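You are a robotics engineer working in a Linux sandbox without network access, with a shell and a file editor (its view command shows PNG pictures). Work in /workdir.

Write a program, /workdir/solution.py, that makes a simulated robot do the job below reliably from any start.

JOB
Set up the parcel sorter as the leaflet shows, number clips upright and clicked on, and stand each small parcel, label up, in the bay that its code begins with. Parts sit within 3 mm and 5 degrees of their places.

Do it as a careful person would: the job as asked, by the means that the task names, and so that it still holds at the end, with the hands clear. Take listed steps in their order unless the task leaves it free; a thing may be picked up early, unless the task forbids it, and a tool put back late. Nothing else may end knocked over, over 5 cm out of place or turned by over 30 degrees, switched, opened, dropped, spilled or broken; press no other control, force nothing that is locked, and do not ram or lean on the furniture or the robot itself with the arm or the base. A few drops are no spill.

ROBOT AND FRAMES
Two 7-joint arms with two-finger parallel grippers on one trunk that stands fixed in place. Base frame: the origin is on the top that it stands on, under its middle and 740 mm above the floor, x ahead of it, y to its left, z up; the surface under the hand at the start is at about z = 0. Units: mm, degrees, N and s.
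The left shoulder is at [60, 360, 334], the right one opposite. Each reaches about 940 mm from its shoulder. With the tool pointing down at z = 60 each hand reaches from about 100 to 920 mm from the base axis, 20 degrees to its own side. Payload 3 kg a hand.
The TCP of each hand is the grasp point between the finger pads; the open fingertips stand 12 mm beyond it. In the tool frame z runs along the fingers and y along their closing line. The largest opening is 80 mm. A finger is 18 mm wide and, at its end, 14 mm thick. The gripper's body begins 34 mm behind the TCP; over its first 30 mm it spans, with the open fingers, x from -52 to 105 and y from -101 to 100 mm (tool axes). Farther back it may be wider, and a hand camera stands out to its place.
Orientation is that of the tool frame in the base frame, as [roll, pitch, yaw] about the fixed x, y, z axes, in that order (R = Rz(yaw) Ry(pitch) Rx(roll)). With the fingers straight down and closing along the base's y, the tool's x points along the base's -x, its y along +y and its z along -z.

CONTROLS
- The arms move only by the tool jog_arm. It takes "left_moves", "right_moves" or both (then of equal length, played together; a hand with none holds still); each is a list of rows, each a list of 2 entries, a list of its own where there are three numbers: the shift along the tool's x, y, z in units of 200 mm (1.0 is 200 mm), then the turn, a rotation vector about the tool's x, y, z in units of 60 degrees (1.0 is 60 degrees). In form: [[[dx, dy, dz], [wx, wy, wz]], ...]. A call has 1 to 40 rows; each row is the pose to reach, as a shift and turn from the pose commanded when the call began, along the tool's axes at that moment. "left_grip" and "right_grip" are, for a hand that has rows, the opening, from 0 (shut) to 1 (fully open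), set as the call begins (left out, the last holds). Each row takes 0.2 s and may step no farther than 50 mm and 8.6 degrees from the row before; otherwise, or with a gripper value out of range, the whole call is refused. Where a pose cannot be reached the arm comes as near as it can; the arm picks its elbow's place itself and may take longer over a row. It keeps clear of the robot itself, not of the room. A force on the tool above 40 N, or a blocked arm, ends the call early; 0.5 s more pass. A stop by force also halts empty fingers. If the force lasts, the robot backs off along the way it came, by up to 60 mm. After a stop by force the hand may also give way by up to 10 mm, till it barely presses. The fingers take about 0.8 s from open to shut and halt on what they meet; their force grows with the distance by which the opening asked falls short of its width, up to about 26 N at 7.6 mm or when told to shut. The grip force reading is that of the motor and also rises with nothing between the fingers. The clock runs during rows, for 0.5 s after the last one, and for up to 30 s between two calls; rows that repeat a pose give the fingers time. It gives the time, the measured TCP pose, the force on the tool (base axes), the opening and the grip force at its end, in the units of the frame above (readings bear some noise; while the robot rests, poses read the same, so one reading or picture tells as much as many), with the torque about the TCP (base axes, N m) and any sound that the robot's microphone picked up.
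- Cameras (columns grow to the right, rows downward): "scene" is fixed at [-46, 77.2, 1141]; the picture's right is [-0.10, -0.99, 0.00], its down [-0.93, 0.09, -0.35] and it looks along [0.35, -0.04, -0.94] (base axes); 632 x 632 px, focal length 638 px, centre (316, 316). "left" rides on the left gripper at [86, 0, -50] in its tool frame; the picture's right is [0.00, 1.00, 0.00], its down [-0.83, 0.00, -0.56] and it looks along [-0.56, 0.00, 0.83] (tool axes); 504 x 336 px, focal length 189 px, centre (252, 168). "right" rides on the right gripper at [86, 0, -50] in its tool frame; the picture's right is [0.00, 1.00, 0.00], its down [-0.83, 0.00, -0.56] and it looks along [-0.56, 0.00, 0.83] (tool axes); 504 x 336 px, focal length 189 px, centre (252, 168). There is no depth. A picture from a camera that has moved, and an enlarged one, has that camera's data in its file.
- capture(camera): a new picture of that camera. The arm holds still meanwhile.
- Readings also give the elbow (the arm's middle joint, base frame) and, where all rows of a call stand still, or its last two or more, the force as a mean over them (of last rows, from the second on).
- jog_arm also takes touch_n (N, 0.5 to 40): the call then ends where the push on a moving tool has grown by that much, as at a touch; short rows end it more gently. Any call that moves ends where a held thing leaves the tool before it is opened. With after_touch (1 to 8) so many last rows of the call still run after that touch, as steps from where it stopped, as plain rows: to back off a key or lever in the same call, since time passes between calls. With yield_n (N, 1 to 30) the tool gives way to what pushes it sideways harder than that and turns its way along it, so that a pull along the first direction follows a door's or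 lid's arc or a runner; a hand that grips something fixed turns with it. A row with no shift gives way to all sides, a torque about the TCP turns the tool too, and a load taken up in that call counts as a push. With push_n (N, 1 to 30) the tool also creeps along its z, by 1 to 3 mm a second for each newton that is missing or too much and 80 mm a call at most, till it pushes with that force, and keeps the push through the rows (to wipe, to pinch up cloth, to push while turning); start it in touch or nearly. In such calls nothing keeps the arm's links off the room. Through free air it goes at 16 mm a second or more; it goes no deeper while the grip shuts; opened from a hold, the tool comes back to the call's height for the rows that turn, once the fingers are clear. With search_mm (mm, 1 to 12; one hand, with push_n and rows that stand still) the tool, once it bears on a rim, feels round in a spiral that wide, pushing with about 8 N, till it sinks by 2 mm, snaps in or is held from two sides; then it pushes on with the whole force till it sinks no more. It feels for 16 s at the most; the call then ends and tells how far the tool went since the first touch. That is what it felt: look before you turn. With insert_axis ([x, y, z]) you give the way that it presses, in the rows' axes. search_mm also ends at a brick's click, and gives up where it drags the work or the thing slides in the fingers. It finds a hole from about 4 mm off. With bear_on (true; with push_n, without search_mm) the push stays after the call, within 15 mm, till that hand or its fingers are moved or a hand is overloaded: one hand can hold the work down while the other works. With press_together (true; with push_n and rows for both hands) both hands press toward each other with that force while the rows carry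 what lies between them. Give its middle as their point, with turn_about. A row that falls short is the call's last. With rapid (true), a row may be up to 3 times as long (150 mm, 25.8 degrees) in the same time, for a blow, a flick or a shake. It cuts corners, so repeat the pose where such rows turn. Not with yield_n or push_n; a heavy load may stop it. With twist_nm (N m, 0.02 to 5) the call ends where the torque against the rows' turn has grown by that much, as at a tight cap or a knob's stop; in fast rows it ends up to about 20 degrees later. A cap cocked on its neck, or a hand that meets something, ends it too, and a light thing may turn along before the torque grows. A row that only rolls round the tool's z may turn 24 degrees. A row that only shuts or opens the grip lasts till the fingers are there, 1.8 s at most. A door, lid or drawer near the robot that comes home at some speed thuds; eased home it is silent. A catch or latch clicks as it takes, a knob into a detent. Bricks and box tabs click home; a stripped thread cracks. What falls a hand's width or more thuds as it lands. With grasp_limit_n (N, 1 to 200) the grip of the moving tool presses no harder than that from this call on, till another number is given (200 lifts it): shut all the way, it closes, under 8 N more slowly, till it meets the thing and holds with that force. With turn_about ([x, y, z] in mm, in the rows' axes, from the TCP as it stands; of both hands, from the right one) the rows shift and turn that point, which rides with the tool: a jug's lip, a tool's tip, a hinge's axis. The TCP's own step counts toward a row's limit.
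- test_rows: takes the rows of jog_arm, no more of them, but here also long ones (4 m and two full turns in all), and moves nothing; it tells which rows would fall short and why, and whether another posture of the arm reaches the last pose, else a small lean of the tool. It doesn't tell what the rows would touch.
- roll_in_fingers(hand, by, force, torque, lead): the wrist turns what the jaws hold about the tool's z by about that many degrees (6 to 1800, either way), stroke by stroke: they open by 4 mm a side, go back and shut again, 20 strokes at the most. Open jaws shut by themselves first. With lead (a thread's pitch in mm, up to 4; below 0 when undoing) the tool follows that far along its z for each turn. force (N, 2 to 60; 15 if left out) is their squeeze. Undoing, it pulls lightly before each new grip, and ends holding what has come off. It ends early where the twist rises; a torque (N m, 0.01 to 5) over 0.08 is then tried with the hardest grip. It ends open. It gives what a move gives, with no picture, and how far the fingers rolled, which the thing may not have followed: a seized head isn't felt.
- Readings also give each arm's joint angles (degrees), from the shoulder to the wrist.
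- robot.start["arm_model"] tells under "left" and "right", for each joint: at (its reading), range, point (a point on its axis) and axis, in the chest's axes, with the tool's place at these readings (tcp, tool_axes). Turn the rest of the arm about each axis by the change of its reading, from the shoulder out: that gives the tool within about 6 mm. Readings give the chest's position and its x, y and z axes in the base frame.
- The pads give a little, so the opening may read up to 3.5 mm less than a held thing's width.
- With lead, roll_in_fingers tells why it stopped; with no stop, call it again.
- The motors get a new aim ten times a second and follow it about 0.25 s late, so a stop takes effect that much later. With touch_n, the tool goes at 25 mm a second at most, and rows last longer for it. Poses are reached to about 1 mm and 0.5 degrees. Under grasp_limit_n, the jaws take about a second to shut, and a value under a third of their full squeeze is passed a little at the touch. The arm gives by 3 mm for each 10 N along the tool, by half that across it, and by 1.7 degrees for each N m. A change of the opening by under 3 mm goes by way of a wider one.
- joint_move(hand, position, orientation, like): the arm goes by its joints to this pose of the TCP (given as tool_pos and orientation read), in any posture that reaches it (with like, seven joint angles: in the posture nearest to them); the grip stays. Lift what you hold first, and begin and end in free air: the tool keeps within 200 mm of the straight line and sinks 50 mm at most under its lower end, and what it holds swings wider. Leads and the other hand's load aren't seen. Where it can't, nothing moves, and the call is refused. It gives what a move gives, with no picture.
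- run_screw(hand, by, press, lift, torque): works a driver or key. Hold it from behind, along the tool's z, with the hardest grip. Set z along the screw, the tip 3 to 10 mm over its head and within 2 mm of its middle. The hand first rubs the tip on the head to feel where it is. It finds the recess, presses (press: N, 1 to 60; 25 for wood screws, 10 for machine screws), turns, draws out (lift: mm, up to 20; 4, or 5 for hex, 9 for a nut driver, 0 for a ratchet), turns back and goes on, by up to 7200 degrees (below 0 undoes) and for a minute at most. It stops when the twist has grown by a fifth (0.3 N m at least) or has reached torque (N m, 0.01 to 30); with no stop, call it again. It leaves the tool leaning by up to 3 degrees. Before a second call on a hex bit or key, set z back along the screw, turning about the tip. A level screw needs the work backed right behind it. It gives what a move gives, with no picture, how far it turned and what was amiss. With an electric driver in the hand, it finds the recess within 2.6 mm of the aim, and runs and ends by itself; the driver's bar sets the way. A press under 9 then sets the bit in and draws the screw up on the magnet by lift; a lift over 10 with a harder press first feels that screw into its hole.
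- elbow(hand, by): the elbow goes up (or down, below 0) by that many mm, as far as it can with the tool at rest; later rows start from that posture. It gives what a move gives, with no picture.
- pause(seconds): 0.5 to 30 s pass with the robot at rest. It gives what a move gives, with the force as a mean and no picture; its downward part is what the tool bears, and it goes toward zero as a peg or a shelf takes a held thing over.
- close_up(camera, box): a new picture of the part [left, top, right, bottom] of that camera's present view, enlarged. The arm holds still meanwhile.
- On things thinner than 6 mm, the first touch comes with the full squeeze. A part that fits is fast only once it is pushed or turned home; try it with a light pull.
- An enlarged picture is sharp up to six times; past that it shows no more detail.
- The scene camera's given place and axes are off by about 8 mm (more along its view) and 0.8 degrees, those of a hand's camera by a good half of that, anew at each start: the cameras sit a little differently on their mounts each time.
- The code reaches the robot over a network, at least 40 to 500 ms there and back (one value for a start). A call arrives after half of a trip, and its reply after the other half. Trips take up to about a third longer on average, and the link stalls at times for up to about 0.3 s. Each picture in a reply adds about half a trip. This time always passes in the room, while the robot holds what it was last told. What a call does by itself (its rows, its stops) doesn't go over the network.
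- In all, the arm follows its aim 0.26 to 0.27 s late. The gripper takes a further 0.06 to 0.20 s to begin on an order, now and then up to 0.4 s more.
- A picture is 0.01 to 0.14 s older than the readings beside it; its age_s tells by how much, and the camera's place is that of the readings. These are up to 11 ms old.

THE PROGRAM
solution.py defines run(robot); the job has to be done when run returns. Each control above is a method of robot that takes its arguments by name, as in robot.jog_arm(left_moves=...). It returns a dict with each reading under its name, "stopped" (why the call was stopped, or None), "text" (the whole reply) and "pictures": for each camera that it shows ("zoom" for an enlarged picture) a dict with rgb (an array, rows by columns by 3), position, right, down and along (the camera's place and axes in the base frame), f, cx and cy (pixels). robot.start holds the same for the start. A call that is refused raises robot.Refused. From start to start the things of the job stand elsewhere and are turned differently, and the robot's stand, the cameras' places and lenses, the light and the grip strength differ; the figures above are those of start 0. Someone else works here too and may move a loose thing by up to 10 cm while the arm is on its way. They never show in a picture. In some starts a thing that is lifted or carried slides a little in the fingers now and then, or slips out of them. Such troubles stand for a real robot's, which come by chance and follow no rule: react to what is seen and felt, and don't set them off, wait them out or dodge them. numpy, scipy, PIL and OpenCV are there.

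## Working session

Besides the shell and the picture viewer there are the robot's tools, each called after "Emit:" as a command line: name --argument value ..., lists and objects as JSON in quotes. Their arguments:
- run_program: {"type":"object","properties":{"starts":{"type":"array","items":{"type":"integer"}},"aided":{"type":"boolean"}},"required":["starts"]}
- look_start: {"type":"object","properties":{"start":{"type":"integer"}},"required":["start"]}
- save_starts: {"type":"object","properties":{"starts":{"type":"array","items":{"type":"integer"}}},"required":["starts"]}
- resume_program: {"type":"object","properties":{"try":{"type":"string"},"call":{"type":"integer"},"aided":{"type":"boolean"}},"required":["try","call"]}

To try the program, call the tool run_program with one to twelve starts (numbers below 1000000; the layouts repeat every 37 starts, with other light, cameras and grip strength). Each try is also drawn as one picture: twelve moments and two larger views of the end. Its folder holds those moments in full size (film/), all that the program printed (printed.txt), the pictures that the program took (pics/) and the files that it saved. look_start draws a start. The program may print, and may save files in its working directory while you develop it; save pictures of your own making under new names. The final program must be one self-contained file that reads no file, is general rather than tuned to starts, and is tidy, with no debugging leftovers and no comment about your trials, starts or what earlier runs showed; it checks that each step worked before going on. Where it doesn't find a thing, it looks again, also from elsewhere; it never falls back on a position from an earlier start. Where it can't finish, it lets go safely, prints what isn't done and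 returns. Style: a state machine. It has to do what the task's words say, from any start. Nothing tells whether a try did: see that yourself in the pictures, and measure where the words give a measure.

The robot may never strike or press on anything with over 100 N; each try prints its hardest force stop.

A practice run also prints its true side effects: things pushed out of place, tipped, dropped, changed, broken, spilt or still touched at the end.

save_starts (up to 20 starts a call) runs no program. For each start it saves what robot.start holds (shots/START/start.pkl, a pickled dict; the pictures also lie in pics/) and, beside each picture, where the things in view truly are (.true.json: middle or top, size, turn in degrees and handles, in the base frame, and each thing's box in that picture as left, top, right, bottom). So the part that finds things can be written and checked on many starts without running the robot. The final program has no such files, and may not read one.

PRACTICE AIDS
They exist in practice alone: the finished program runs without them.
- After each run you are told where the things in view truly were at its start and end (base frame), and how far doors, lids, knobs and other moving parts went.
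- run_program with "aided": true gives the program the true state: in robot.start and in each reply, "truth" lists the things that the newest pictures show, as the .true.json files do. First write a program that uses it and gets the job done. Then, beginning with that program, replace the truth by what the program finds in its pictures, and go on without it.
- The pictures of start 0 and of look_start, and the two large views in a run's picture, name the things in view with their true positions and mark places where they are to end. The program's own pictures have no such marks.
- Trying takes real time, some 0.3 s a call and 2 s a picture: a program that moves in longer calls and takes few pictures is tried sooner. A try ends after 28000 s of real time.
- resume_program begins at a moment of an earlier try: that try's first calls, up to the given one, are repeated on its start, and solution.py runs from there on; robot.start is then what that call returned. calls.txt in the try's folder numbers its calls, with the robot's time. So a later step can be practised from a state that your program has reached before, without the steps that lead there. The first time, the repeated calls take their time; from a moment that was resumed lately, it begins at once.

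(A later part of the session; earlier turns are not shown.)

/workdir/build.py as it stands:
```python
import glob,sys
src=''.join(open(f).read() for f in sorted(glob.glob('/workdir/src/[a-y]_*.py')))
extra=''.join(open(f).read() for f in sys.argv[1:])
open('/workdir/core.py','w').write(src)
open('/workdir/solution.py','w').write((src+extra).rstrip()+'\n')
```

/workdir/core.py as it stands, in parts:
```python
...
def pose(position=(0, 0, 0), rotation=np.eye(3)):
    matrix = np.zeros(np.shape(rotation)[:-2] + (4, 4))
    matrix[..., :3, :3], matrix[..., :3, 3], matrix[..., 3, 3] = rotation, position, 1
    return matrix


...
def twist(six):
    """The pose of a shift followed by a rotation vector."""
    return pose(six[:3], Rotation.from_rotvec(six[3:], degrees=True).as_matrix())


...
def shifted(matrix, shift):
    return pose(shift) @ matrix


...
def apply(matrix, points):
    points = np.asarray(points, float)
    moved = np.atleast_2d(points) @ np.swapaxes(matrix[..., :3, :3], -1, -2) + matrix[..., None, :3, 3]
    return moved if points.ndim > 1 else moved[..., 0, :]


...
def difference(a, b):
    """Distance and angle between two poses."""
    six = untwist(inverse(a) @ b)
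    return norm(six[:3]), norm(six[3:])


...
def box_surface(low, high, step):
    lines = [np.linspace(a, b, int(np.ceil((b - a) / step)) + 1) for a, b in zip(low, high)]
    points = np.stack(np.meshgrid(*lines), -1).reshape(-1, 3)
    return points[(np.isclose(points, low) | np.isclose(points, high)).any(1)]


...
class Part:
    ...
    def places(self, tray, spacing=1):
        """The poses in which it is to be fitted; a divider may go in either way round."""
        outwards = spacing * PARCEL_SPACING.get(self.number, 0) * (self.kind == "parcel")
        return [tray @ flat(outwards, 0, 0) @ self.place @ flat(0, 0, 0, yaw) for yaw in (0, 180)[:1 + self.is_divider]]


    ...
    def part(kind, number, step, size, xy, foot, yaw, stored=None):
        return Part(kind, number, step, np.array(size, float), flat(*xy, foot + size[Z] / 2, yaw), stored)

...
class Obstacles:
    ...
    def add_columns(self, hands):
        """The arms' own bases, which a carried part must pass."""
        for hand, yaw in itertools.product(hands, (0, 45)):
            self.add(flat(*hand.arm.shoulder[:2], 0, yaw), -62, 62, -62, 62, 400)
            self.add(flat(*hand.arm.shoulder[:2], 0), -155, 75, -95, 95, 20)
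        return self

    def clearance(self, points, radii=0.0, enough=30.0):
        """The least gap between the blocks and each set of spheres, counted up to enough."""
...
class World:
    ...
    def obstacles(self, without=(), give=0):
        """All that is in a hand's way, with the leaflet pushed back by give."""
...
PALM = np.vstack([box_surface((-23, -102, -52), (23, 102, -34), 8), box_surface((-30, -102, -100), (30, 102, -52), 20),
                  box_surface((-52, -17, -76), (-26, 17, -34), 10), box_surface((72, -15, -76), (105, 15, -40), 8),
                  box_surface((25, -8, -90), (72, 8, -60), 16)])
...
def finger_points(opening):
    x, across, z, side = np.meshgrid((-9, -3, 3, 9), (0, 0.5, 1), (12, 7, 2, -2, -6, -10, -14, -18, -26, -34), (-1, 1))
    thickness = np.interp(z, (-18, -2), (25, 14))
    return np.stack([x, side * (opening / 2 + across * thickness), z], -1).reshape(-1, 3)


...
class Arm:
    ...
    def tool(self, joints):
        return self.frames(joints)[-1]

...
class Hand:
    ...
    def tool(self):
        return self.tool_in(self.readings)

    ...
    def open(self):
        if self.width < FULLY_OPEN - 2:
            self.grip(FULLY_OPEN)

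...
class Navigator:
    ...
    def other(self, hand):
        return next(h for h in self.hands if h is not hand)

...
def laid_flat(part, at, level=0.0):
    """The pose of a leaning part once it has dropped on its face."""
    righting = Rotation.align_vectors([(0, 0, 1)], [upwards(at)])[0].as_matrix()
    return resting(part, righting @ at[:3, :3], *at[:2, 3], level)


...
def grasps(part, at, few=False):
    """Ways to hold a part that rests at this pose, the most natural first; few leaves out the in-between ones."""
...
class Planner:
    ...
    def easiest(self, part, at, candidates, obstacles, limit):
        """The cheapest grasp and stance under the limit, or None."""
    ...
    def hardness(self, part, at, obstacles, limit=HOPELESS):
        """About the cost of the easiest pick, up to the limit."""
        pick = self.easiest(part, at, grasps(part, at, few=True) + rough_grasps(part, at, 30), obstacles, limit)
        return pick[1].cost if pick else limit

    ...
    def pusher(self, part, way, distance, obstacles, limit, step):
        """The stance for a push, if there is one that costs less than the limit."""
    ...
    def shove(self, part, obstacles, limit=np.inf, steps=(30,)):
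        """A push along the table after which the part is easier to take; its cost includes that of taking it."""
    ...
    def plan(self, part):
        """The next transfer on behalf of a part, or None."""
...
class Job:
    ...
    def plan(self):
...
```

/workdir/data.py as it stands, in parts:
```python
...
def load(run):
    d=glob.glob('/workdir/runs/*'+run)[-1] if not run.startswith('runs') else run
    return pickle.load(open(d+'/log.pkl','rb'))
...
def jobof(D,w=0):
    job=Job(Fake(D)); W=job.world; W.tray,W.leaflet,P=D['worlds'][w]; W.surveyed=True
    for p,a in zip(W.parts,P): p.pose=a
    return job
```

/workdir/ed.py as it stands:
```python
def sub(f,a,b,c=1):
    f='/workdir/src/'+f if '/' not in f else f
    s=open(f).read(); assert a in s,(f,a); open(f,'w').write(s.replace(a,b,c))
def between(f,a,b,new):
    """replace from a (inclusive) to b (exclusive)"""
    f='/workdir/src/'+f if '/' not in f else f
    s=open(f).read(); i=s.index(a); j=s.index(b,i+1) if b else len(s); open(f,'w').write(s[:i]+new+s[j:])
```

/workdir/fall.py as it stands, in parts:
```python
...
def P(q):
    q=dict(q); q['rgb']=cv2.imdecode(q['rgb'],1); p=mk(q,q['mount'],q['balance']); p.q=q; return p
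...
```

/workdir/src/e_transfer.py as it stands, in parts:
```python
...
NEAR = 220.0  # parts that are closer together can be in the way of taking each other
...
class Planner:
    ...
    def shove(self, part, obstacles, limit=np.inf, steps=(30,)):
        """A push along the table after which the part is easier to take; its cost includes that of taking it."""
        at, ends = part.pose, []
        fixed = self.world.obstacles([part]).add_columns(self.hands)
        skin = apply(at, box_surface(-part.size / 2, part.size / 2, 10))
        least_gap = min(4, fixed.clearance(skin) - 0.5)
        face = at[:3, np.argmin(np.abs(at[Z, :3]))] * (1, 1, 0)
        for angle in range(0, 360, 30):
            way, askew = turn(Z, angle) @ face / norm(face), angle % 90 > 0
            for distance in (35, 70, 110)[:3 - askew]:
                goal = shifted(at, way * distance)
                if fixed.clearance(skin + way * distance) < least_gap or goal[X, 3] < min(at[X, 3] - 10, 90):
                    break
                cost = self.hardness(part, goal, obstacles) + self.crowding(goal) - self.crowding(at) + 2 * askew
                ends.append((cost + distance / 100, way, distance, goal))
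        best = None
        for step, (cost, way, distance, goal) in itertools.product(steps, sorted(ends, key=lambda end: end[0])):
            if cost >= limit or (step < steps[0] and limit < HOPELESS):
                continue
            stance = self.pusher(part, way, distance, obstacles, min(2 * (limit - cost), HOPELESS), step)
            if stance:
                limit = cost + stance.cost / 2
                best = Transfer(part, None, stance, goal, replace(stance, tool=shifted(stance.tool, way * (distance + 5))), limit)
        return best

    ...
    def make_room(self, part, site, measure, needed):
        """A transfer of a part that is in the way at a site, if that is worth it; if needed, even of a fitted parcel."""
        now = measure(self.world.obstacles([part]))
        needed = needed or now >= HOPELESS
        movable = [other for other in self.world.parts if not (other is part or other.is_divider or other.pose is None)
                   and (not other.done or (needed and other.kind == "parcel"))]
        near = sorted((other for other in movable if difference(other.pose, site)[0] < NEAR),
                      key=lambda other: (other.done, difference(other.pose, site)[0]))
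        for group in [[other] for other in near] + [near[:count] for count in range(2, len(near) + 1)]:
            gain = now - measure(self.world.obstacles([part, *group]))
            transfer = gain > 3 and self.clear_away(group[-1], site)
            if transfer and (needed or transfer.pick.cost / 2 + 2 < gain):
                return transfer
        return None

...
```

```bash
cd /workdir && grep -h "divider.*slipped" runs/*/printed.txt | sort | uniq -c; grep -l "divider.*slipped" runs/*/printed.txt; cat src/d_hand.py src/c_arm.py | head -330
```

```text
      1 Setback: long divider slipped out of the fingers.
      4 Setback: short divider 1 slipped out of the fingers.
      3 Setback: short divider 2 slipped out of the fingers.
      2 Setback: short divider 3 slipped out of the fingers.
      1 Setback: short divider 4 slipped out of the fingers.
runs/021_start111/printed.txt
runs/024_start129/printed.txt
runs/044_start201/printed.txt
runs/044_start204/printed.txt
runs/045_start203/printed.txt
runs/045_start220/printed.txt
runs/045_start221/printed.txt
runs/050_start225/printed.txt
# ---------------------------------------------------------------------------- hands and cameras

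class Picture:
    """A picture with the place of the camera that took it."""

    def __init__(self, data, hand, fingers=()):
        axes = Rotation.from_matrix(np.transpose([data["right"], data["down"], data["along"]])).as_matrix()
        self.rgb = cv2.GaussianBlur(np.asarray(data["rgb"], np.float32), (0, 0), 0.6) * np.float32(hand.balance)
        self.hand, self.stated = hand, pose(data["position"], axes)
        self.camera = self.stated @ hand.mount
        self.focal, self.centre = data["f"], np.array([data["cx"], data["cy"]]) - 0.5
        self.size = np.array(self.rgb.shape[1::-1])
        self.free = np.ones(self.rgb.shape[:2], np.uint8)
        for finger in fingers:
            self.blank(finger)
        self.free = cv2.erode(self.free, np.ones((7, 7)), borderValue=0)

    def blank(self, points):
        """Leaves out the part of the picture that a body with these corners covers."""
        cv2.fillConvexPoly(self.free, cv2.convexHull(self.project(points).astype(np.int32)), 0)

    def project(self, points):
        local = (np.asarray(points) - self.camera[:3, 3]) @ self.camera[:3, :3]
        return local[..., :2] / np.maximum(local[..., 2:], 1e-3) * self.focal + self.centre

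    def ray(self, pixels):
        plane = (np.asarray(pixels) - self.centre) / self.focal
        return np.concatenate([plane, np.ones_like(plane[..., :1])], -1) @ self.camera[:3, :3].T

    def at_height(self, pixels, height):
        ray = self.ray(pixels)
        return self.camera[:3, 3] + ray * (height - self.camera[Z, 3]) / np.minimum(ray[..., 2:], -1e-3)

    def scale(self, at):
        """Pixels to the mm at a pose."""
        return self.focal / max((at[:3, 3] - self.camera[:3, 3]) @ self.camera[:3, Z], 50)

    def colours(self, pixels):
        if not pixels.size:
            return np.zeros(pixels.shape[:-1] + (3,))
        return cv2.remap(self.rgb, np.float32(pixels), None, cv2.INTER_LINEAR, borderMode=cv2.BORDER_REPLICATE)

    def clear(self, pixels):
        """Whether pixels lie in the picture and beside the hand's own fingers."""
        columns, rows = np.moveaxis(np.clip(pixels + 0.5, 0, self.size - 1).astype(int), -1, 0)
        return self.free[rows, columns] > 0

    def shows(self, points):
        return self.clear(self.project(points))

    def white_balance(self):
        """Gains that turn the bench, which fills most of a wide picture, grey."""
        colours = self.rgb[self.free > 0] + 1
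        colours = colours[(colours.mean(1) > np.median(colours)) & (colours.max(1) < 250)]
        return 1 / np.median(colours / colours.mean(1, keepdims=True), 0)


class Hand:
    """One arm's controls and latest readings."""

    def __init__(self, robot, name, readings):
        self.robot, self.name, self.readings = robot, name, readings
        self.arm = Arm(robot.start["arm_model"][name], robot.start["chest position"])
        self.aim = self.tool  # the commanded pose, from which jog rows count
        self.mount = pose()  # how the camera sits, against its stated place
        self.balance = np.ones(3)  # gains that undo the camera's colour cast
        self.view = self.picture(robot.start["pictures"][name])
        self.stated_lens = inverse(self.tool) @ self.view.stated
        self.parked = None  # its park, while it waits out of the way
        self.part, self.held = None, None  # what it holds, and that part's pose in the tool's frame
        self.held_width = None
        self.pops = []  # where it was when a clip was heard to come loose

    def tool_in(self, readings):
        rotation = Rotation.from_euler("xyz", readings[f"{self.name}_orientation"], degrees=True)
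        return pose(readings[f"{self.name}_tool_pos"], rotation.as_matrix())

    @property
    def tool(self):
        return self.tool_in(self.readings)

    @property
    def joints(self):
        return np.array(self.readings[f"{self.name}_joint angles"], float)

    @property
    def width(self):
        return self.readings[f"{self.name}_width"]

    @property
    def force(self):
        return np.array(self.readings[f"{self.name}_ft_force"], float)

    @property
    def moment(self):
        return 1000 * np.array(self.readings[f"{self.name}_moment"], float)  # N mm

    @property
    def lens(self):
        """The camera's pose in the tool's frame."""
        return self.stated_lens @ self.mount

    @property
    def load(self):
        """Points on the held part, in the tool's frame."""
        if self.part is None:
            return np.zeros((0, 3))
        return apply(self.held, box_surface(-self.part.size / 2, self.part.size / 2, 22))

    def take_note(self, reply):
        """Keeps a move's readings, and notices a clip coming loose or a part falling out of the fingers."""
        self.readings.update(reply)
        if "pop" in str(reply.get("heard")):
            self.pops.append(self.tool)
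        part = self.part
        if part and self.width < min(self.held_width, min(part.size)) - 2.5:
            part.forget(self.tool)
            self.part = None
            raise Slip(f"{part} slipped out of the fingers")

    def arrived(self, goal, tolerance=4):
        return max(difference(self.tool, goal)) < tolerance

    def within_reach(self, tool):
        return norm(apply(tool, (0, 0, -Arm.TOOL)) - self.arm.shoulder) < 805

    def rows(self, goal, step, hold=0):
        six = untwist(inverse(self.aim) @ goal)
        count = int(np.ceil(max(norm(six[:3]) / step, norm(six[3:]) / 8, 1)))
        shares = [k / count for k in range(1, count + 1)] + [1] * hold
        return {f"{self.name}_moves": [[list(six[:3] * s / 200), list(six[3:] * s / 60)] for s in shares]}

    def jog(self, goal, step=30, hold=0, opening=None, **options):
        """Moves straight to a pose, and returns the reply."""
        if opening is not None:
            options[f"{self.name}_grip"] = float(np.clip(opening / FULLY_OPEN, 0, 1))
        reply = self.robot.jog_arm(**self.rows(goal, step, hold), **options)
        start, self.aim, self.parked = self.aim, goal, None
        if reply["stopped"]:
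            way, got = untwist(inverse(start) @ goal), (inverse(start) @ self.tool_in(reply))[:3, 3]
            self.aim = start @ twist(way * np.clip(got @ way[:3] / max(way[:3] @ way[:3], 1e-6), 0, 1))
        self.take_note(reply)
        return reply

    def grip(self, opening, **options):
        return self.jog(self.aim, opening=opening, **options)

    def open(self):
        if self.width < FULLY_OPEN - 2:
            self.grip(FULLY_OPEN)

    def swing(self, joints, halvings=3):
        """Goes by the joints to a posture, in shorter legs if need be, and tells whether the robot agreed to."""
        for leg in self.arm.legs(self.joints, joints):
            goal = self.arm.tool(leg)
            angles = Rotation.from_matrix(goal[:3, :3]).as_euler("xyz", degrees=True)
            try:
                reply = self.robot.joint_move(hand=self.name, position=goal[:3, 3].tolist(),
                                              orientation=angles.tolist(), like=leg.tolist())
            except self.robot.Refused:
                if halvings and all(self.swing(stop, halvings - 1) for stop in ((self.joints + leg) / 2, leg)):
                    continue
                return False
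            self.aim, self.parked = self.tool_in(reply) if reply["stopped"] else goal, None
            self.take_note(reply)
            if not self.arrived(goal, 6):
                raise Setback(f"the {self.name} arm did not get where it was sent")
        return True

    def picture(self, data):
        fingers = apply(self.tool, finger_points(self.width))
        return Picture(data, self, (fingers[::2], fingers[1::2]))

    def view_from(self, tool, error=np.eye(4)):
        """A stand-in for the wide picture that the camera would take with the tool at a pose."""
        self.view.camera = tool @ self.lens @ error
        return self.view

    def photograph(self, points=None):
        """A picture by the hand's camera, enlarged round the points if there are any."""
        if points is None:
            return self.picture(self.robot.capture(camera=self.name)["pictures"][self.name])
        view = self.view_from(self.tool)
        pixels = np.clip(view.project(points), 0, view.size)
        box = view.size * np.clip((np.ptp(pixels, axis=0) / view.size).max(), 1 / 6, 1)
        low = np.clip((pixels.min(0) + pixels.max(0) - box) / 2, 0, view.size - box)
        box = [int(round(edge)) for edge in (*low, *(low + box))]
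        return self.picture(self.robot.close_up(camera=self.name, box=box)["pictures"]["zoom"])


# ---------------------------------------------------------------------------- the arms

DOWN = np.diag([-1.0, 1.0, -1.0])
FULLY_OPEN = 80.0
# Where an idle arm can wait: its heading outwards from straight ahead, and the bend of shoulder, elbow and wrist.
PARKS = ((60, -45, 135, 90), (100, -45, 135, 90), (15, -45, 135, 90), (0, -45, 135, 15))

# The gripper without its fingers, in the tool's frame: as points, and coarsely as spheres.
PALM = np.vstack([box_surface((-23, -102, -52), (23, 102, -34), 8), box_surface((-30, -102, -100), (30, 102, -52), 20),
                  box_surface((-52, -17, -76), (-26, 17, -34), 10), box_surface((72, -15, -76), (105, 15, -40), 8),
                  box_surface((25, -8, -90), (72, 8, -60), 16)])
HAND_SPHERES = [(0, -53, -105, 55), (10, 0, -135, 53), (-5, 80, -108, 32), (3, -79, -48, 38), (0, -25, -62, 40),
                (0, 25, -62, 40), (0, 92, -43, 30), (95, 0, -66, 30), (-39, 0, -42, 31), (0, -41, -6, 34), (0, 41, -6, 32)]
# Spheres round each link in its own frame, from the foot out. The robot does not let them overlap.
LINK_SPHERES = [np.array(spheres, float) for spheres in (
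    [(-70, 0, 50, 85), (0, 0, 34, 79), (13, 0, 108, 79), (-10, 0, 194, 56), (-9, 0, 255, 59)],
    [(-12, -80, 13, 61), (0, 0, 0, 61), (-12, 79, 14, 62)],
    [(14, 0, 106, 81), (-4, 0, 208, 51)],
    [(0, -58, 0, 59), (0, 58, 0, 59), (-75, 0, 85, 64)],
    [(0, 0, -215, 60), (0, -50, -120, 52), (0, 50, -120, 52), (-6, -84, 9, 57), (-3, 86, 11, 55)],
    [(0, 0, 0, 56), (-86, 0, -44, 56), (-92, 0, -7, 55)],
    HAND_SPHERES)]


@lru_cache(200)
def finger_points(opening):
    x, across, z, side = np.meshgrid((-9, -3, 3, 9), (0, 0.5, 1), (12, 7, 2, -2, -6, -10, -14, -18, -26, -34), (-1, 1))
    thickness = np.interp(z, (-18, -2), (25, 14))
    return np.stack([x, side * (opening / 2 + across * thickness), z], -1).reshape(-1, 3)


def gripper_spheres(tools):
    """The spheres round the gripper at all these poses."""
    balls = LINK_SPHERES[-1]
    return np.c_[apply(np.array(tools), balls[:, :3]).reshape(-1, 3), np.tile(balls[:, 3], len(tools))]


def sphere_gap(a, b):
    """The least gap between two sets of spheres (x, y, z, radius)."""
    a, b = a[..., :, None, :], b[..., None, :, :]
    return (norm(a[..., :3] - b[..., :3], axis=-1) - a[..., 3] - b[..., 3]).min((-1, -2))


class Arm:
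    """Kinematics and shape of one arm."""
    UPPER, OFFSET, FORE, SIDE, TOOL = 316.0, 82.5, 384.0, 88.0, 207.0
    TRUNK, LINKS, DISTAL = slice(0, 10), slice(10, 24), slice(16, None)  # of its spheres

    def __init__(self, model, chest):
        self.shoulder = np.add(model["point"][0], chest)
        self.signs = np.array([np.sign(model["axis"][0][Z]), 1] * 4)[:7]
        self.limits = np.array(model["range"], float)

    def frames(self, joints):
        q = np.moveaxis(np.asarray(joints, float) * self.signs, -1, 0)
        shoulder = pose(self.shoulder, turn(Z, q[0]))
        upper = shoulder @ pose(rotation=turn(Y, q[1]) @ turn(Z, q[2]))
        elbow = upper @ pose((self.OFFSET, 0, self.UPPER), turn(Y, q[3]))
        fore = elbow @ pose((-self.OFFSET, 0, self.FORE), turn(Z, q[4]))
        wrist = fore @ pose(rotation=turn(Y, q[5]))
        return shoulder, upper, elbow, fore, wrist, wrist @ pose((-self.SIDE, 0, self.TOOL), turn(Z, q[6]))

    def tool(self, joints):
        return self.frames(joints)[-1]

    def spheres(self, joints):
        frames = self.frames(joints)
        frames = [pose(self.shoulder * (1, 1, 0)) + 0 * frames[0], *frames]
        centres = np.concatenate([apply(frame, spheres[:, :3]) for frame, spheres in zip(frames, LINK_SPHERES)], -2)
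        radii = np.vstack(LINK_SPHERES)[:, 3:]
        return np.concatenate([centres, np.broadcast_to(radii, centres.shape[:-1] + (1,))], -1)

    def solutions(self, tool, last):
        """The elbow-up postures for a tool pose at these angles of the last joint."""
        wrist = tool[:3, :3] @ turn(Z, -last * self.signs[6])
        x, y, z = ((tool[:3, 3] - self.shoulder) @ wrist - (-self.SIDE, 0, self.TOOL)).T
        upper, fore = np.hypot(self.UPPER, self.OFFSET), np.hypot(self.FORE, self.OFFSET)
        with np.errstate(invalid="ignore"):
            bend = np.arccos((x * x + y * y + z * z - upper ** 2 - fore ** 2) / (2 * upper * fore))
            bend += np.arctan2(self.OFFSET, self.UPPER) + np.arctan2(self.OFFSET, self.FORE)
            spread = np.arccos((self.OFFSET * np.sin(bend) + self.UPPER * np.cos(bend) + self.FORE) / np.hypot(x, z))
        q6 = np.arctan2(-x, z) + np.array([[-1], [1]]) * spread
        q5 = np.arctan2(y, -x * np.cos(q6) - z * np.sin(q6))
        side, index = np.nonzero(np.isfinite(q5))
        q4, q5, q6 = np.degrees([bend[index], q5[side, index], q6[side, index]])
        m = wrist[index] @ turn(Y, -q6) @ turn(Z, -q5) @ turn(Y, -q4)
        side = np.where(m[:, 2, 0] < 0, 1, -1)
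        q1, q2, q3 = np.degrees([np.arctan2(side * m[:, 1, 2], side * m[:, 0, 2]),
                                 side * np.arccos(np.clip(m[:, 2, 2], -1, 1)),
                                 np.arctan2(side * m[:, 2, 1], -side * m[:, 2, 0])])
        return np.stack([q1, q2, q3, q4, q5, q6, last[index] * self.signs[6]], -1) * self.signs

    def margin(self, joints):
        return np.minimum(joints - self.limits[:, 0], self.limits[:, 1] - joints).min(-1)

    def postures(self, tool):
        """Usable postures for a tool pose, and how strained each of them is."""
        return self.remembered_postures(tool.tobytes())

    @lru_cache(5000)
    def remembered_postures(self, key):
        tool = np.frombuffer(key).reshape(4, 4)
        joints = self.solutions(tool, np.arange(*self.limits[6], 2.0))
        joints = joints[self.margin(joints) > 3]
        q1, q2, q3 = (joints * self.signs)[:, :3].T
        out = turn(Z, q1) @ turn(Y, q2) @ turn(Z, q3) @ (self.OFFSET, 0, self.UPPER)
        reach = apply(tool, (0, 0, -self.TOOL)) - self.shoulder
        reach = reach - tool[:3, :3] @ turn(Z, -joints[:, 6] * self.signs[6]) @ (-self.SIDE, 0, 0)
        swing = np.abs(out[:, X] * reach[:, Y] - out[:, Y] * reach[:, X]) / norm(reach[:, :2], axis=1)
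        roll = np.abs(joints[:, 4])
        flip = np.interp(roll, (0, 100, 160), (0, 1.7, 6))
        # With shoulder and wrist both nearly straight, a rolled forearm leaves the arm close to a singularity.
        singular = np.interp(np.hypot(joints[:, 1], joints[:, 5]), (15, 40), (5, 0)) * np.interp(roll, (20, 60), (0, 1))
        strain = swing / 80 + flip + singular + np.maximum(0, 15 - self.margin(joints)) / 4
        usable = out[:, Z] > 60
        return joints[usable], strain[usable]

    @lru_cache(None)
    def parked_spheres(self, park):
        return self.spheres(self.upright(*park))

    def upright(self, heading, shoulder, elbow, wrist):
        """The posture in which the whole arm lies in one upright plane."""
        return np.array([np.sign(self.shoulder[Y]) * heading, shoulder, 0, elbow, 0, wrist, 0]) * self.signs

    def legs(self, start, end):
        """Postures along the straight way between two, so close that the tool goes nearly straight too."""
        path = self.tool(np.linspace(start, end, 9))[:, :3, 3]
        chord = np.linspace(path[0], path[-1], 9)
        if norm(path - chord, axis=1).max() < 120 and path[:, Z].min() > chord[:, Z].min() - 25:
            return [end]
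        return self.legs(start, (start + end) / 2) + self.legs((start + end) / 2, end)
```

```bash
cd /workdir && cat > t.py <<'EOF'
from data import *
import time,core
core.note=lambda *a:None
def case(run,k,six,done):
    job=jobof(load(run)); W=job.world
    for j in done: W.parts[j].pose=W.parts[j].places(W.tray)[0]; W.parts[j].done=True
    p=W.parts[k]; p.pose=twist(np.array(six,float)); return job,W,p
def show(t):
    return t and (str(t.part),'push' if t.grasp is None else 'grasp',t.pick.hand.name,round(t.cost,1),round(t.pick.cost,1),t.goal[:3,3].round(),t.pick.tool[:3,3].round(),t.pick.tool[:3,Z].round(2))
if __name__=='__main__':
  for c in (('050_start224',4,[426.5,-42.2,1.7,-71.8,-66.5,65.9],range(4)),('050_start225',3,[291.8,536,12.3,-125.3,-.3,-.2],range(3))):
    job,W,p=case(*c); P=job.planner; print(p.pose)
    ob=W.obstacles([p])
    t=time.time(); print(show(P.plan(p)),time.time()-t)
    print('hardness',P.hardness(p,p.pose,ob))
    at=p.pose; fixed=W.obstacles([p]).add_columns(job.hands); skin=apply(at,box_surface(-p.size/2,p.size/2,10))
    print('gap',fixed.clearance(skin),'face',at[:3,np.argmin(np.abs(at[Z,:3]))])
    for s in (1,-1):
        way=at[:3,X]*(s,s,0)
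        for d in (35,70,110,150,190): 
            g=shifted(at,way*d); print(s,d,round(fixed.clearance(skin+way*d),1),round(P.hardness(p,g,ob),1),round(P.hardness(p,laid_flat(p,g),ob),1),(lambda s:s and round(s.cost,1))(P.pusher(p,way,d,ob,20,30)))
EOF
python build.py dev_e.py dev_log.py; python t.py
```

```text
[[  0.07   0.01  -1.   426.5 ]
 [  1.    -0.     0.07 -42.2 ]
 [ -0.    -1.    -0.01   1.7 ]
 [  0.     0.     0.     1.  ]]
None 0.2268075942993164
hardness 20.0
gap 1.0777202193506668 face [ 0.07  1.   -0.  ]
1 35 0.4 7.3 5.8 None
1 70 -6.7 5.7 4.2 None
1 110 -7.2 20.0 20.0 None
1 150 -7.9 5.8 4.4 None
1 190 -8.4 5.6 4.1 None
-1 35 -24.3 20.0 20.0 4.3
-1 70 -24.1 20.0 20.0 5.5
-1 110 -24.1 20.0 20.0 6.8
-1 150 -24.0 20.0 20.0 None
-1 190 -24.0 20.0 20.0 7.4
[[  1.     0.01   0.   291.8 ]
 [  0.    -0.58   0.82 536.  ]
 [  0.    -0.82  -0.58  12.3 ]
 [  0.     0.     0.     1.  ]]
('short divider 4', 'push', 'left', np.float64(23.6), np.float64(3.8), array([257., 536.,  12.]), array([390., 546.,  22.]), array([-0.  ,  0.13, -0.99])) 8.78005838394165
hardness 20.0
gap -0.26474178237171486 face [1. 0. 0.]
1 35 -0.2 20.0 20.0 10.7
1 70 -0.2 20.0 3.1 12.5
1 110 -0.0 20.0 2.2 11.6
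1 150 14.9 20.0 2.2 11.5
1 190 22.0 20.0 2.2 11.7
-1 35 -0.3 20.0 20.0 5.2
-1 70 -0.3 20.0 12.0 6.3
-1 110 -0.3 20.0 14.1 8.6
-1 150 15.4 20.0 11.8 9.9
-1 190 30.0 20.0 20.0 12.3
```

```bash
cd /workdir && cat > e.py <<'EOF'
from ed import *
sub('e_transfer.py','''            for distance in (35, 70, 110)[:3 - askew]:
                goal = shifted(at, way * distance)
                if fixed.clearance(skin + way * distance) < least_gap or goal[X, 3] < min(at[X, 3] - 10, 90):
                    break
''','''            for distance in (35, 70, 110, 150, 190)[:2 if askew else 5 if part.is_divider else 3]:
                goal, gap = shifted(at, way * distance), fixed.clearance(skin + way * distance)
                if gap < least_gap or goal[X, 3] < min(at[X, 3] - 10, 90):
                    break
                if part.is_divider and gap > 3:  # nothing props it up there
                    goal = laid_flat(part, goal)
''')
sub('e_transfer.py','''        least_gap = min(4, fixed.clearance(skin) - 0.5)
''','''        least_gap = min(4, fixed.clearance(skin) - (3 if part.is_divider else 0.5))
''')
sub('e_transfer.py','''        near = sorted((other for other in movable if difference(other.pose, site)[0] < NEAR),
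''','''        near = sorted((other for other in movable if difference(other.pose, site)[0] < max(NEAR, part.size[X])),
''')
EOF
python e.py; python build.py dev_e.py dev_log.py; cat > t2.py <<'EOF'
from t import *
for c in (('050_start224',4,[426.5,-42.2,1.7,-71.8,-66.5,65.9],range(4)),('050_start225',3,[291.8,536,12.3,-125.3,-.3,-.2],range(3))):
    job,W,p=case(*c); P=job.planner
    for k in range(6):
        t0=time.time(); t=P.plan(p); print(show(t),round(time.time()-t0,1))
        if not t or t.onward: break
        t.part.pose=t.goal
EOF
python t2.py; sed -n 1,60p fall2.py; python - <<'EOF'
import pickle
F=pickle.load(open('/workdir/falls.pkl','rb')); print(type(F),len(F))
EOF
```

```text
None 1.0
('short divider 4', 'push', 'left', np.float64(9.0), np.float64(11.5), array([442., 536.,   3.]), array([193., 542.,  26.]), array([-0.22,  0.13, -0.97])) 0.6
('short divider 4', 'grasp', 'left', np.float64(6.9), np.float64(1.1), array([400.,   0., 380.]), array([508., 536.,  14.]), array([-0.,  0., -1.])) 0.6
import os; os.environ['OMP_NUM_THREADS']=os.environ['OPENBLAS_NUM_THREADS']='1'
from fall import *
def groups(pat):
    for d in sorted(glob.glob(pat)):
        D=load(d); cur=[]; last=None
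        for l in open(d+'/trace.txt'):
            if 'close_up' in l:
                i=int(re.search(r'pic(\d+)',l)[1])
                if last==i-1: cur.append(i)
                last=i
            else:
                last=None
                if l.startswith('examine') and len(cur)>1: yield d[5:8]+d[-3:],' '.join(l.split()[1:3]),cur,[D['pics'][i] for i in cur]
                if not l.startswith(('  #','WIND')): cur=[]
def solve(g):
    d,n,I,Q=g; part=parts[n]; pics=list(map(P,Q)); spots=[min([s[0] for s in colour_spots(p,part.number) if s[1]>100] or [p.size/2],key=lambda s:norm(s-p.size/2)) for p in pics]
    at=still_upright(part,pics,spots); how='U'
    if at is None and len(sys.argv)>2: at=reconstruct(part,pics,spots); how='R'
    near=pics[0].at_height(spots[0],30) if at is None else at[:3,3]
    t=min((t for t in Q[0]['truth'] if part.kind in t['name']),key=lambda t:norm(near-t['centre']))
    return '%s %s %s truth %s tilt %d -> '%(d,n,I,t['centre'],t['tilt'])+('None' if at is None else '%s err %s tilt %.0f'%(how,(at[:3,3]-t['centre']).round(1),np.degrees(np.arccos(min(1,at[2,2])))))
if __name__=='__main__':
    import multiprocessing as mp
    with mp.Pool(2) as pool:
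        for s in pool.imap(solve,groups(sys.argv[1])): print(s)
<class 'list'> 14
```

```bash
cd /workdir && cat > t2.py <<'EOF'
from t import *
job,W,p=case('050_start224',4,[426.5,-42.2,1.7,-71.8,-66.5,65.9],range(4)); P=job.planner
for o in W.parts[5:]:
    print(o,o.pose[:3,3].round(),round(P.hardness(p,p.pose,W.obstacles([p,o])),1))
ob=W.obstacles(W.parts[4:])
print(P.hardness(p,p.pose,ob), P.easiest(p,p.pose,grasps(p,p.pose),ob,30))
print(show(P.shove(p,ob)))
for g in grasps(p,p.pose):
    if abs(g.tool[X,3])>160 and abs(g.tool[Y,Z])>0.8:
        tool=p.pose@g.tool; palm=apply(tool,PALM)
        print(tool[:3,3].round(),tool[:3,Z].round(2),tool[:3,X].round(1),palm[:,Z].min().round(1),apply(tool,finger_points(20))[:,Z].min().round(1),ob.clearance(palm).round(1),ob.clearance(apply(tool,finger_points(39))).round(1))
EOF
python t2.py
```

```text
clip 1 [445. 431.  10.] 20.0
clip 2 [498.  17.  10.] 20.0
clip 3 [140.  95.  10.] 20.0
clip 4 [537. 207.  10.] 20.0
clip 5 [454. 179.  10.] 20.0
clip 6 [423. 222.  10.] 20.0
parcel 1 [ 574. -390.   31.] 20.0
parcel 2 [ 424. -420.   36.] 20.0
parcel 3 [  72. -157.   28.] 20.0
parcel 4 [113. -50.  34.] 20.0
parcel 5 [ 394. -264.   29.] 20.0
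parcel 6 [ 274. -346.   38.] 20.0
20.0 None
('long divider', 'push', 'left', np.float64(8.9), np.float64(2.5), array([429.,  -7.,   2.]), array([ 412., -235.,   14.]), array([ 0.,  0., -1.]))
[439. 119.  12.] [ 0.01 -0.   -1.  ] [-0.1 -1.   0. ] 45.3 0.2 3.5 -1.7
[ 414. -204.   13.] [ 0.01 -0.   -1.  ] [-0.1 -1.   0. ] 45.8 0.7 4.1 -7.5
[ 414. -204.   13.] [ 0.01 -0.   -1.  ] [ 0.1  1.  -0. ] 45.8 0.7 4.1 -7.5
[439. 119.  12.] [ 0.01 -0.   -1.  ] [ 0.1  1.  -0. ] 45.3 0.2 3.5 -1.7
[439. 119.  12.] [-0.01 -0.26 -0.97] [-0.1 -1.   0.3] 31.5 -1.8 4.6 -1.2
[ 414. -204.   13.] [-0.01 -0.26 -0.97] [-0.1 -1.   0.3] 32.1 -1.2 -2.5 -7.6
[ 414. -204.   13.] [ 0.03  0.26 -0.97] [0.1 1.  0.3] 32.3 -1.2 1.5 -7.7
[439. 119.  12.] [ 0.03  0.26 -0.97] [0.1 1.  0.3] 31.7 -1.7 -3.1 -2.1
[439. 119.  12.] [ 0.03  0.26 -0.97] [-0.1 -1.  -0.3] 23.9 -1.7 -3.1 -2.1
[ 414. -204.   13.] [ 0.03  0.26 -0.97] [-0.1 -1.  -0.3] 24.5 -1.2 1.5 -7.7
[ 414. -204.   13.] [-0.01 -0.26 -0.97] [ 0.1  1.  -0.3] 24.1 -1.2 -2.5 -7.6
[439. 119.  12.] [-0.01 -0.26 -0.97] [ 0.1  1.  -0.3] 23.5 -1.8 4.6 -1.2
[438. 119.  14.] [ 0.01 -0.   -1.  ] [-0.1 -1.   0. ] 47.3 2.2 5.5 -1.7
[ 414. -204.   15.] [ 0.01 -0.   -1.  ] [-0.1 -1.   0. ] 47.8 2.7 6.1 -7.5
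[ 414. -204.   15.] [ 0.01 -0.   -1.  ] [ 0.1  1.  -0. ] 47.8 2.7 6.1 -7.5
[438. 119.  14.] [ 0.01 -0.   -1.  ] [ 0.1  1.  -0. ] 47.3 2.2 5.5 -1.7
[439. 119.  12.] [-0.02 -0.42 -0.91] [-0.1 -0.9  0.4] 21.0 -2.5 3.9 -1.0
[ 414. -204.   13.] [-0.02 -0.42 -0.91] [-0.1 -0.9  0.4] 21.5 -2.0 -6.2 -7.9
[ 414. -204.   13.] [ 0.04  0.42 -0.91] [0.1 0.9 0.4] 21.7 -2.0 1.5 -7.9
[439. 119.  12.] [ 0.04  0.42 -0.91] [0.1 0.9 0.4] 21.2 -2.5 -6.1 -2.7
[439. 119.  12.] [ 0.04  0.42 -0.91] [-0.1 -0.9 -0.4] 4.3 -2.5 -6.1 -2.7
[ 414. -204.   13.] [ 0.04  0.42 -0.91] [-0.1 -0.9 -0.4] 4.9 -2.0 1.5 -7.9
[ 414. -204.   13.] [-0.02 -0.42 -0.91] [ 0.1  0.9 -0.4] 4.5 -2.0 -6.2 -7.9
[439. 119.  12.] [-0.02 -0.42 -0.91] [ 0.1  0.9 -0.4] 4.0 -2.5 3.9 -1.0
[438. 119.  14.] [-0.01 -0.26 -0.97] [-0.1 -1.   0.3] 33.5 0.2 4.7 -1.2
[ 414. -204.   15.] [-0.01 -0.26 -0.97] [-0.1 -1.   0.3] 34.1 0.8 -0.5 -7.5
[ 414. -204.   15.] [ 0.03  0.26 -0.97] [0.1 1.  0.3] 34.3 0.8 3.5 -7.7
[438. 119.  14.] [ 0.03  0.26 -0.97] [0.1 1.  0.3] 33.7 0.3 -2.3 -2.1
[438. 119.  14.] [ 0.03  0.26 -0.97] [-0.1 -1.  -0.3] 25.9 0.3 -2.3 -2.1
[ 414. -204.   15.] [ 0.03  0.26 -0.97] [-0.1 -1.  -0.3] 26.5 0.8 3.5 -7.7
[ 414. -204.   15.] [-0.01 -0.26 -0.97] [ 0.1  1.  -0.3] 26.1 0.8 -0.5 -7.5
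[438. 119.  14.] [-0.01 -0.26 -0.97] [ 0.1  1.  -0.3] 25.5 0.2 4.7 -1.2
[439. 119.  12.] [-0.03 -0.57 -0.82] [-0.1 -0.8  0.6] 10.2 -2.8 6.4 -0.7
[ 414. -204.   13.] [-0.03 -0.57 -0.82] [-0.1 -0.8  0.6] 10.7 -2.3 -6.7 -8.2
[ 414. -204.   13.] [ 0.05  0.57 -0.82] [0.1 0.8 0.6] 10.9 -2.3 2.9 -8.2
[439. 119.  12.] [ 0.05  0.57 -0.82] [0.1 0.8 0.6] 10.4 -2.8 -6.6 -2.9
[438. 119.  14.] [-0.02 -0.42 -0.91] [-0.1 -0.9  0.4] 23.0 -0.5 5.8 -1.0
[ 414. -204.   15.] [-0.02 -0.42 -0.91] [-0.1 -0.9  0.4] 23.5 0.0 -6.1 -7.6
[ 414. -204.   15.] [ 0.04  0.42 -0.91] [0.1 0.9 0.4] 23.7 0.0 3.5 -7.6
[438. 119.  14.] [ 0.04  0.42 -0.91] [0.1 0.9 0.4] 23.2 -0.5 -6.1 -2.4
[438. 119.  14.] [ 0.04  0.42 -0.91] [-0.1 -0.9 -0.4] 6.3 -0.5 -6.1 -2.4
[ 414. -204.   15.] [ 0.04  0.42 -0.91] [-0.1 -0.9 -0.4] 6.9 0.0 3.5 -7.6
[ 414. -204.   15.] [-0.02 -0.42 -0.91] [ 0.1  0.9 -0.4] 6.5 0.0 -6.1 -7.6
[438. 119.  14.] [-0.02 -0.42 -0.91] [ 0.1  0.9 -0.4] 6.0 -0.5 5.8 -1.0
[439. 119.  12.] [ 0.05  0.57 -0.82] [-0.1 -0.8 -0.6] -15.0 -2.8 -6.6 -2.9
[ 414. -204.   13.] [ 0.05  0.57 -0.82] [-0.1 -0.8 -0.6] -14.5 -2.3 2.9 -8.2
[ 414. -204.   13.] [-0.03 -0.57 -0.82] [ 0.1  0.8 -0.6] -14.8 -2.3 -6.7 -8.2
[439. 119.  12.] [-0.03 -0.57 -0.82] [ 0.1  0.8 -0.6] -15.4 -2.8 6.4 -0.7
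[438. 119.  14.] [-0.03 -0.57 -0.82] [-0.1 -0.8  0.6] 12.2 -0.8 8.4 -0.7
[ 414. -204.   15.] [-0.03 -0.57 -0.82] [-0.1 -0.8  0.6] 12.7 -0.3 -6.6 -7.7
[ 414. -204.   15.] [ 0.05  0.57 -0.82] [0.1 0.8 0.6] 12.9 -0.3 3.8 -7.4
[438. 119.  14.] [ 0.05  0.57 -0.82] [0.1 0.8 0.6] 12.4 -0.8 -6.6 -3.0
[438. 119.  14.] [ 0.05  0.57 -0.82] [-0.1 -0.8 -0.6] -13.0 -0.8 -6.6 -3.0
[ 414. -204.   15.] [ 0.05  0.57 -0.82] [-0.1 -0.8 -0.6] -12.5 -0.3 3.8 -7.4
[ 414. -204.   15.] [-0.03 -0.57 -0.82] [ 0.1  0.8 -0.6] -12.8 -0.3 -6.6 -7.7
[438. 119.  14.] [-0.03 -0.57 -0.82] [ 0.1  0.8 -0.6] -13.4 -0.8 8.4 -0.7
```

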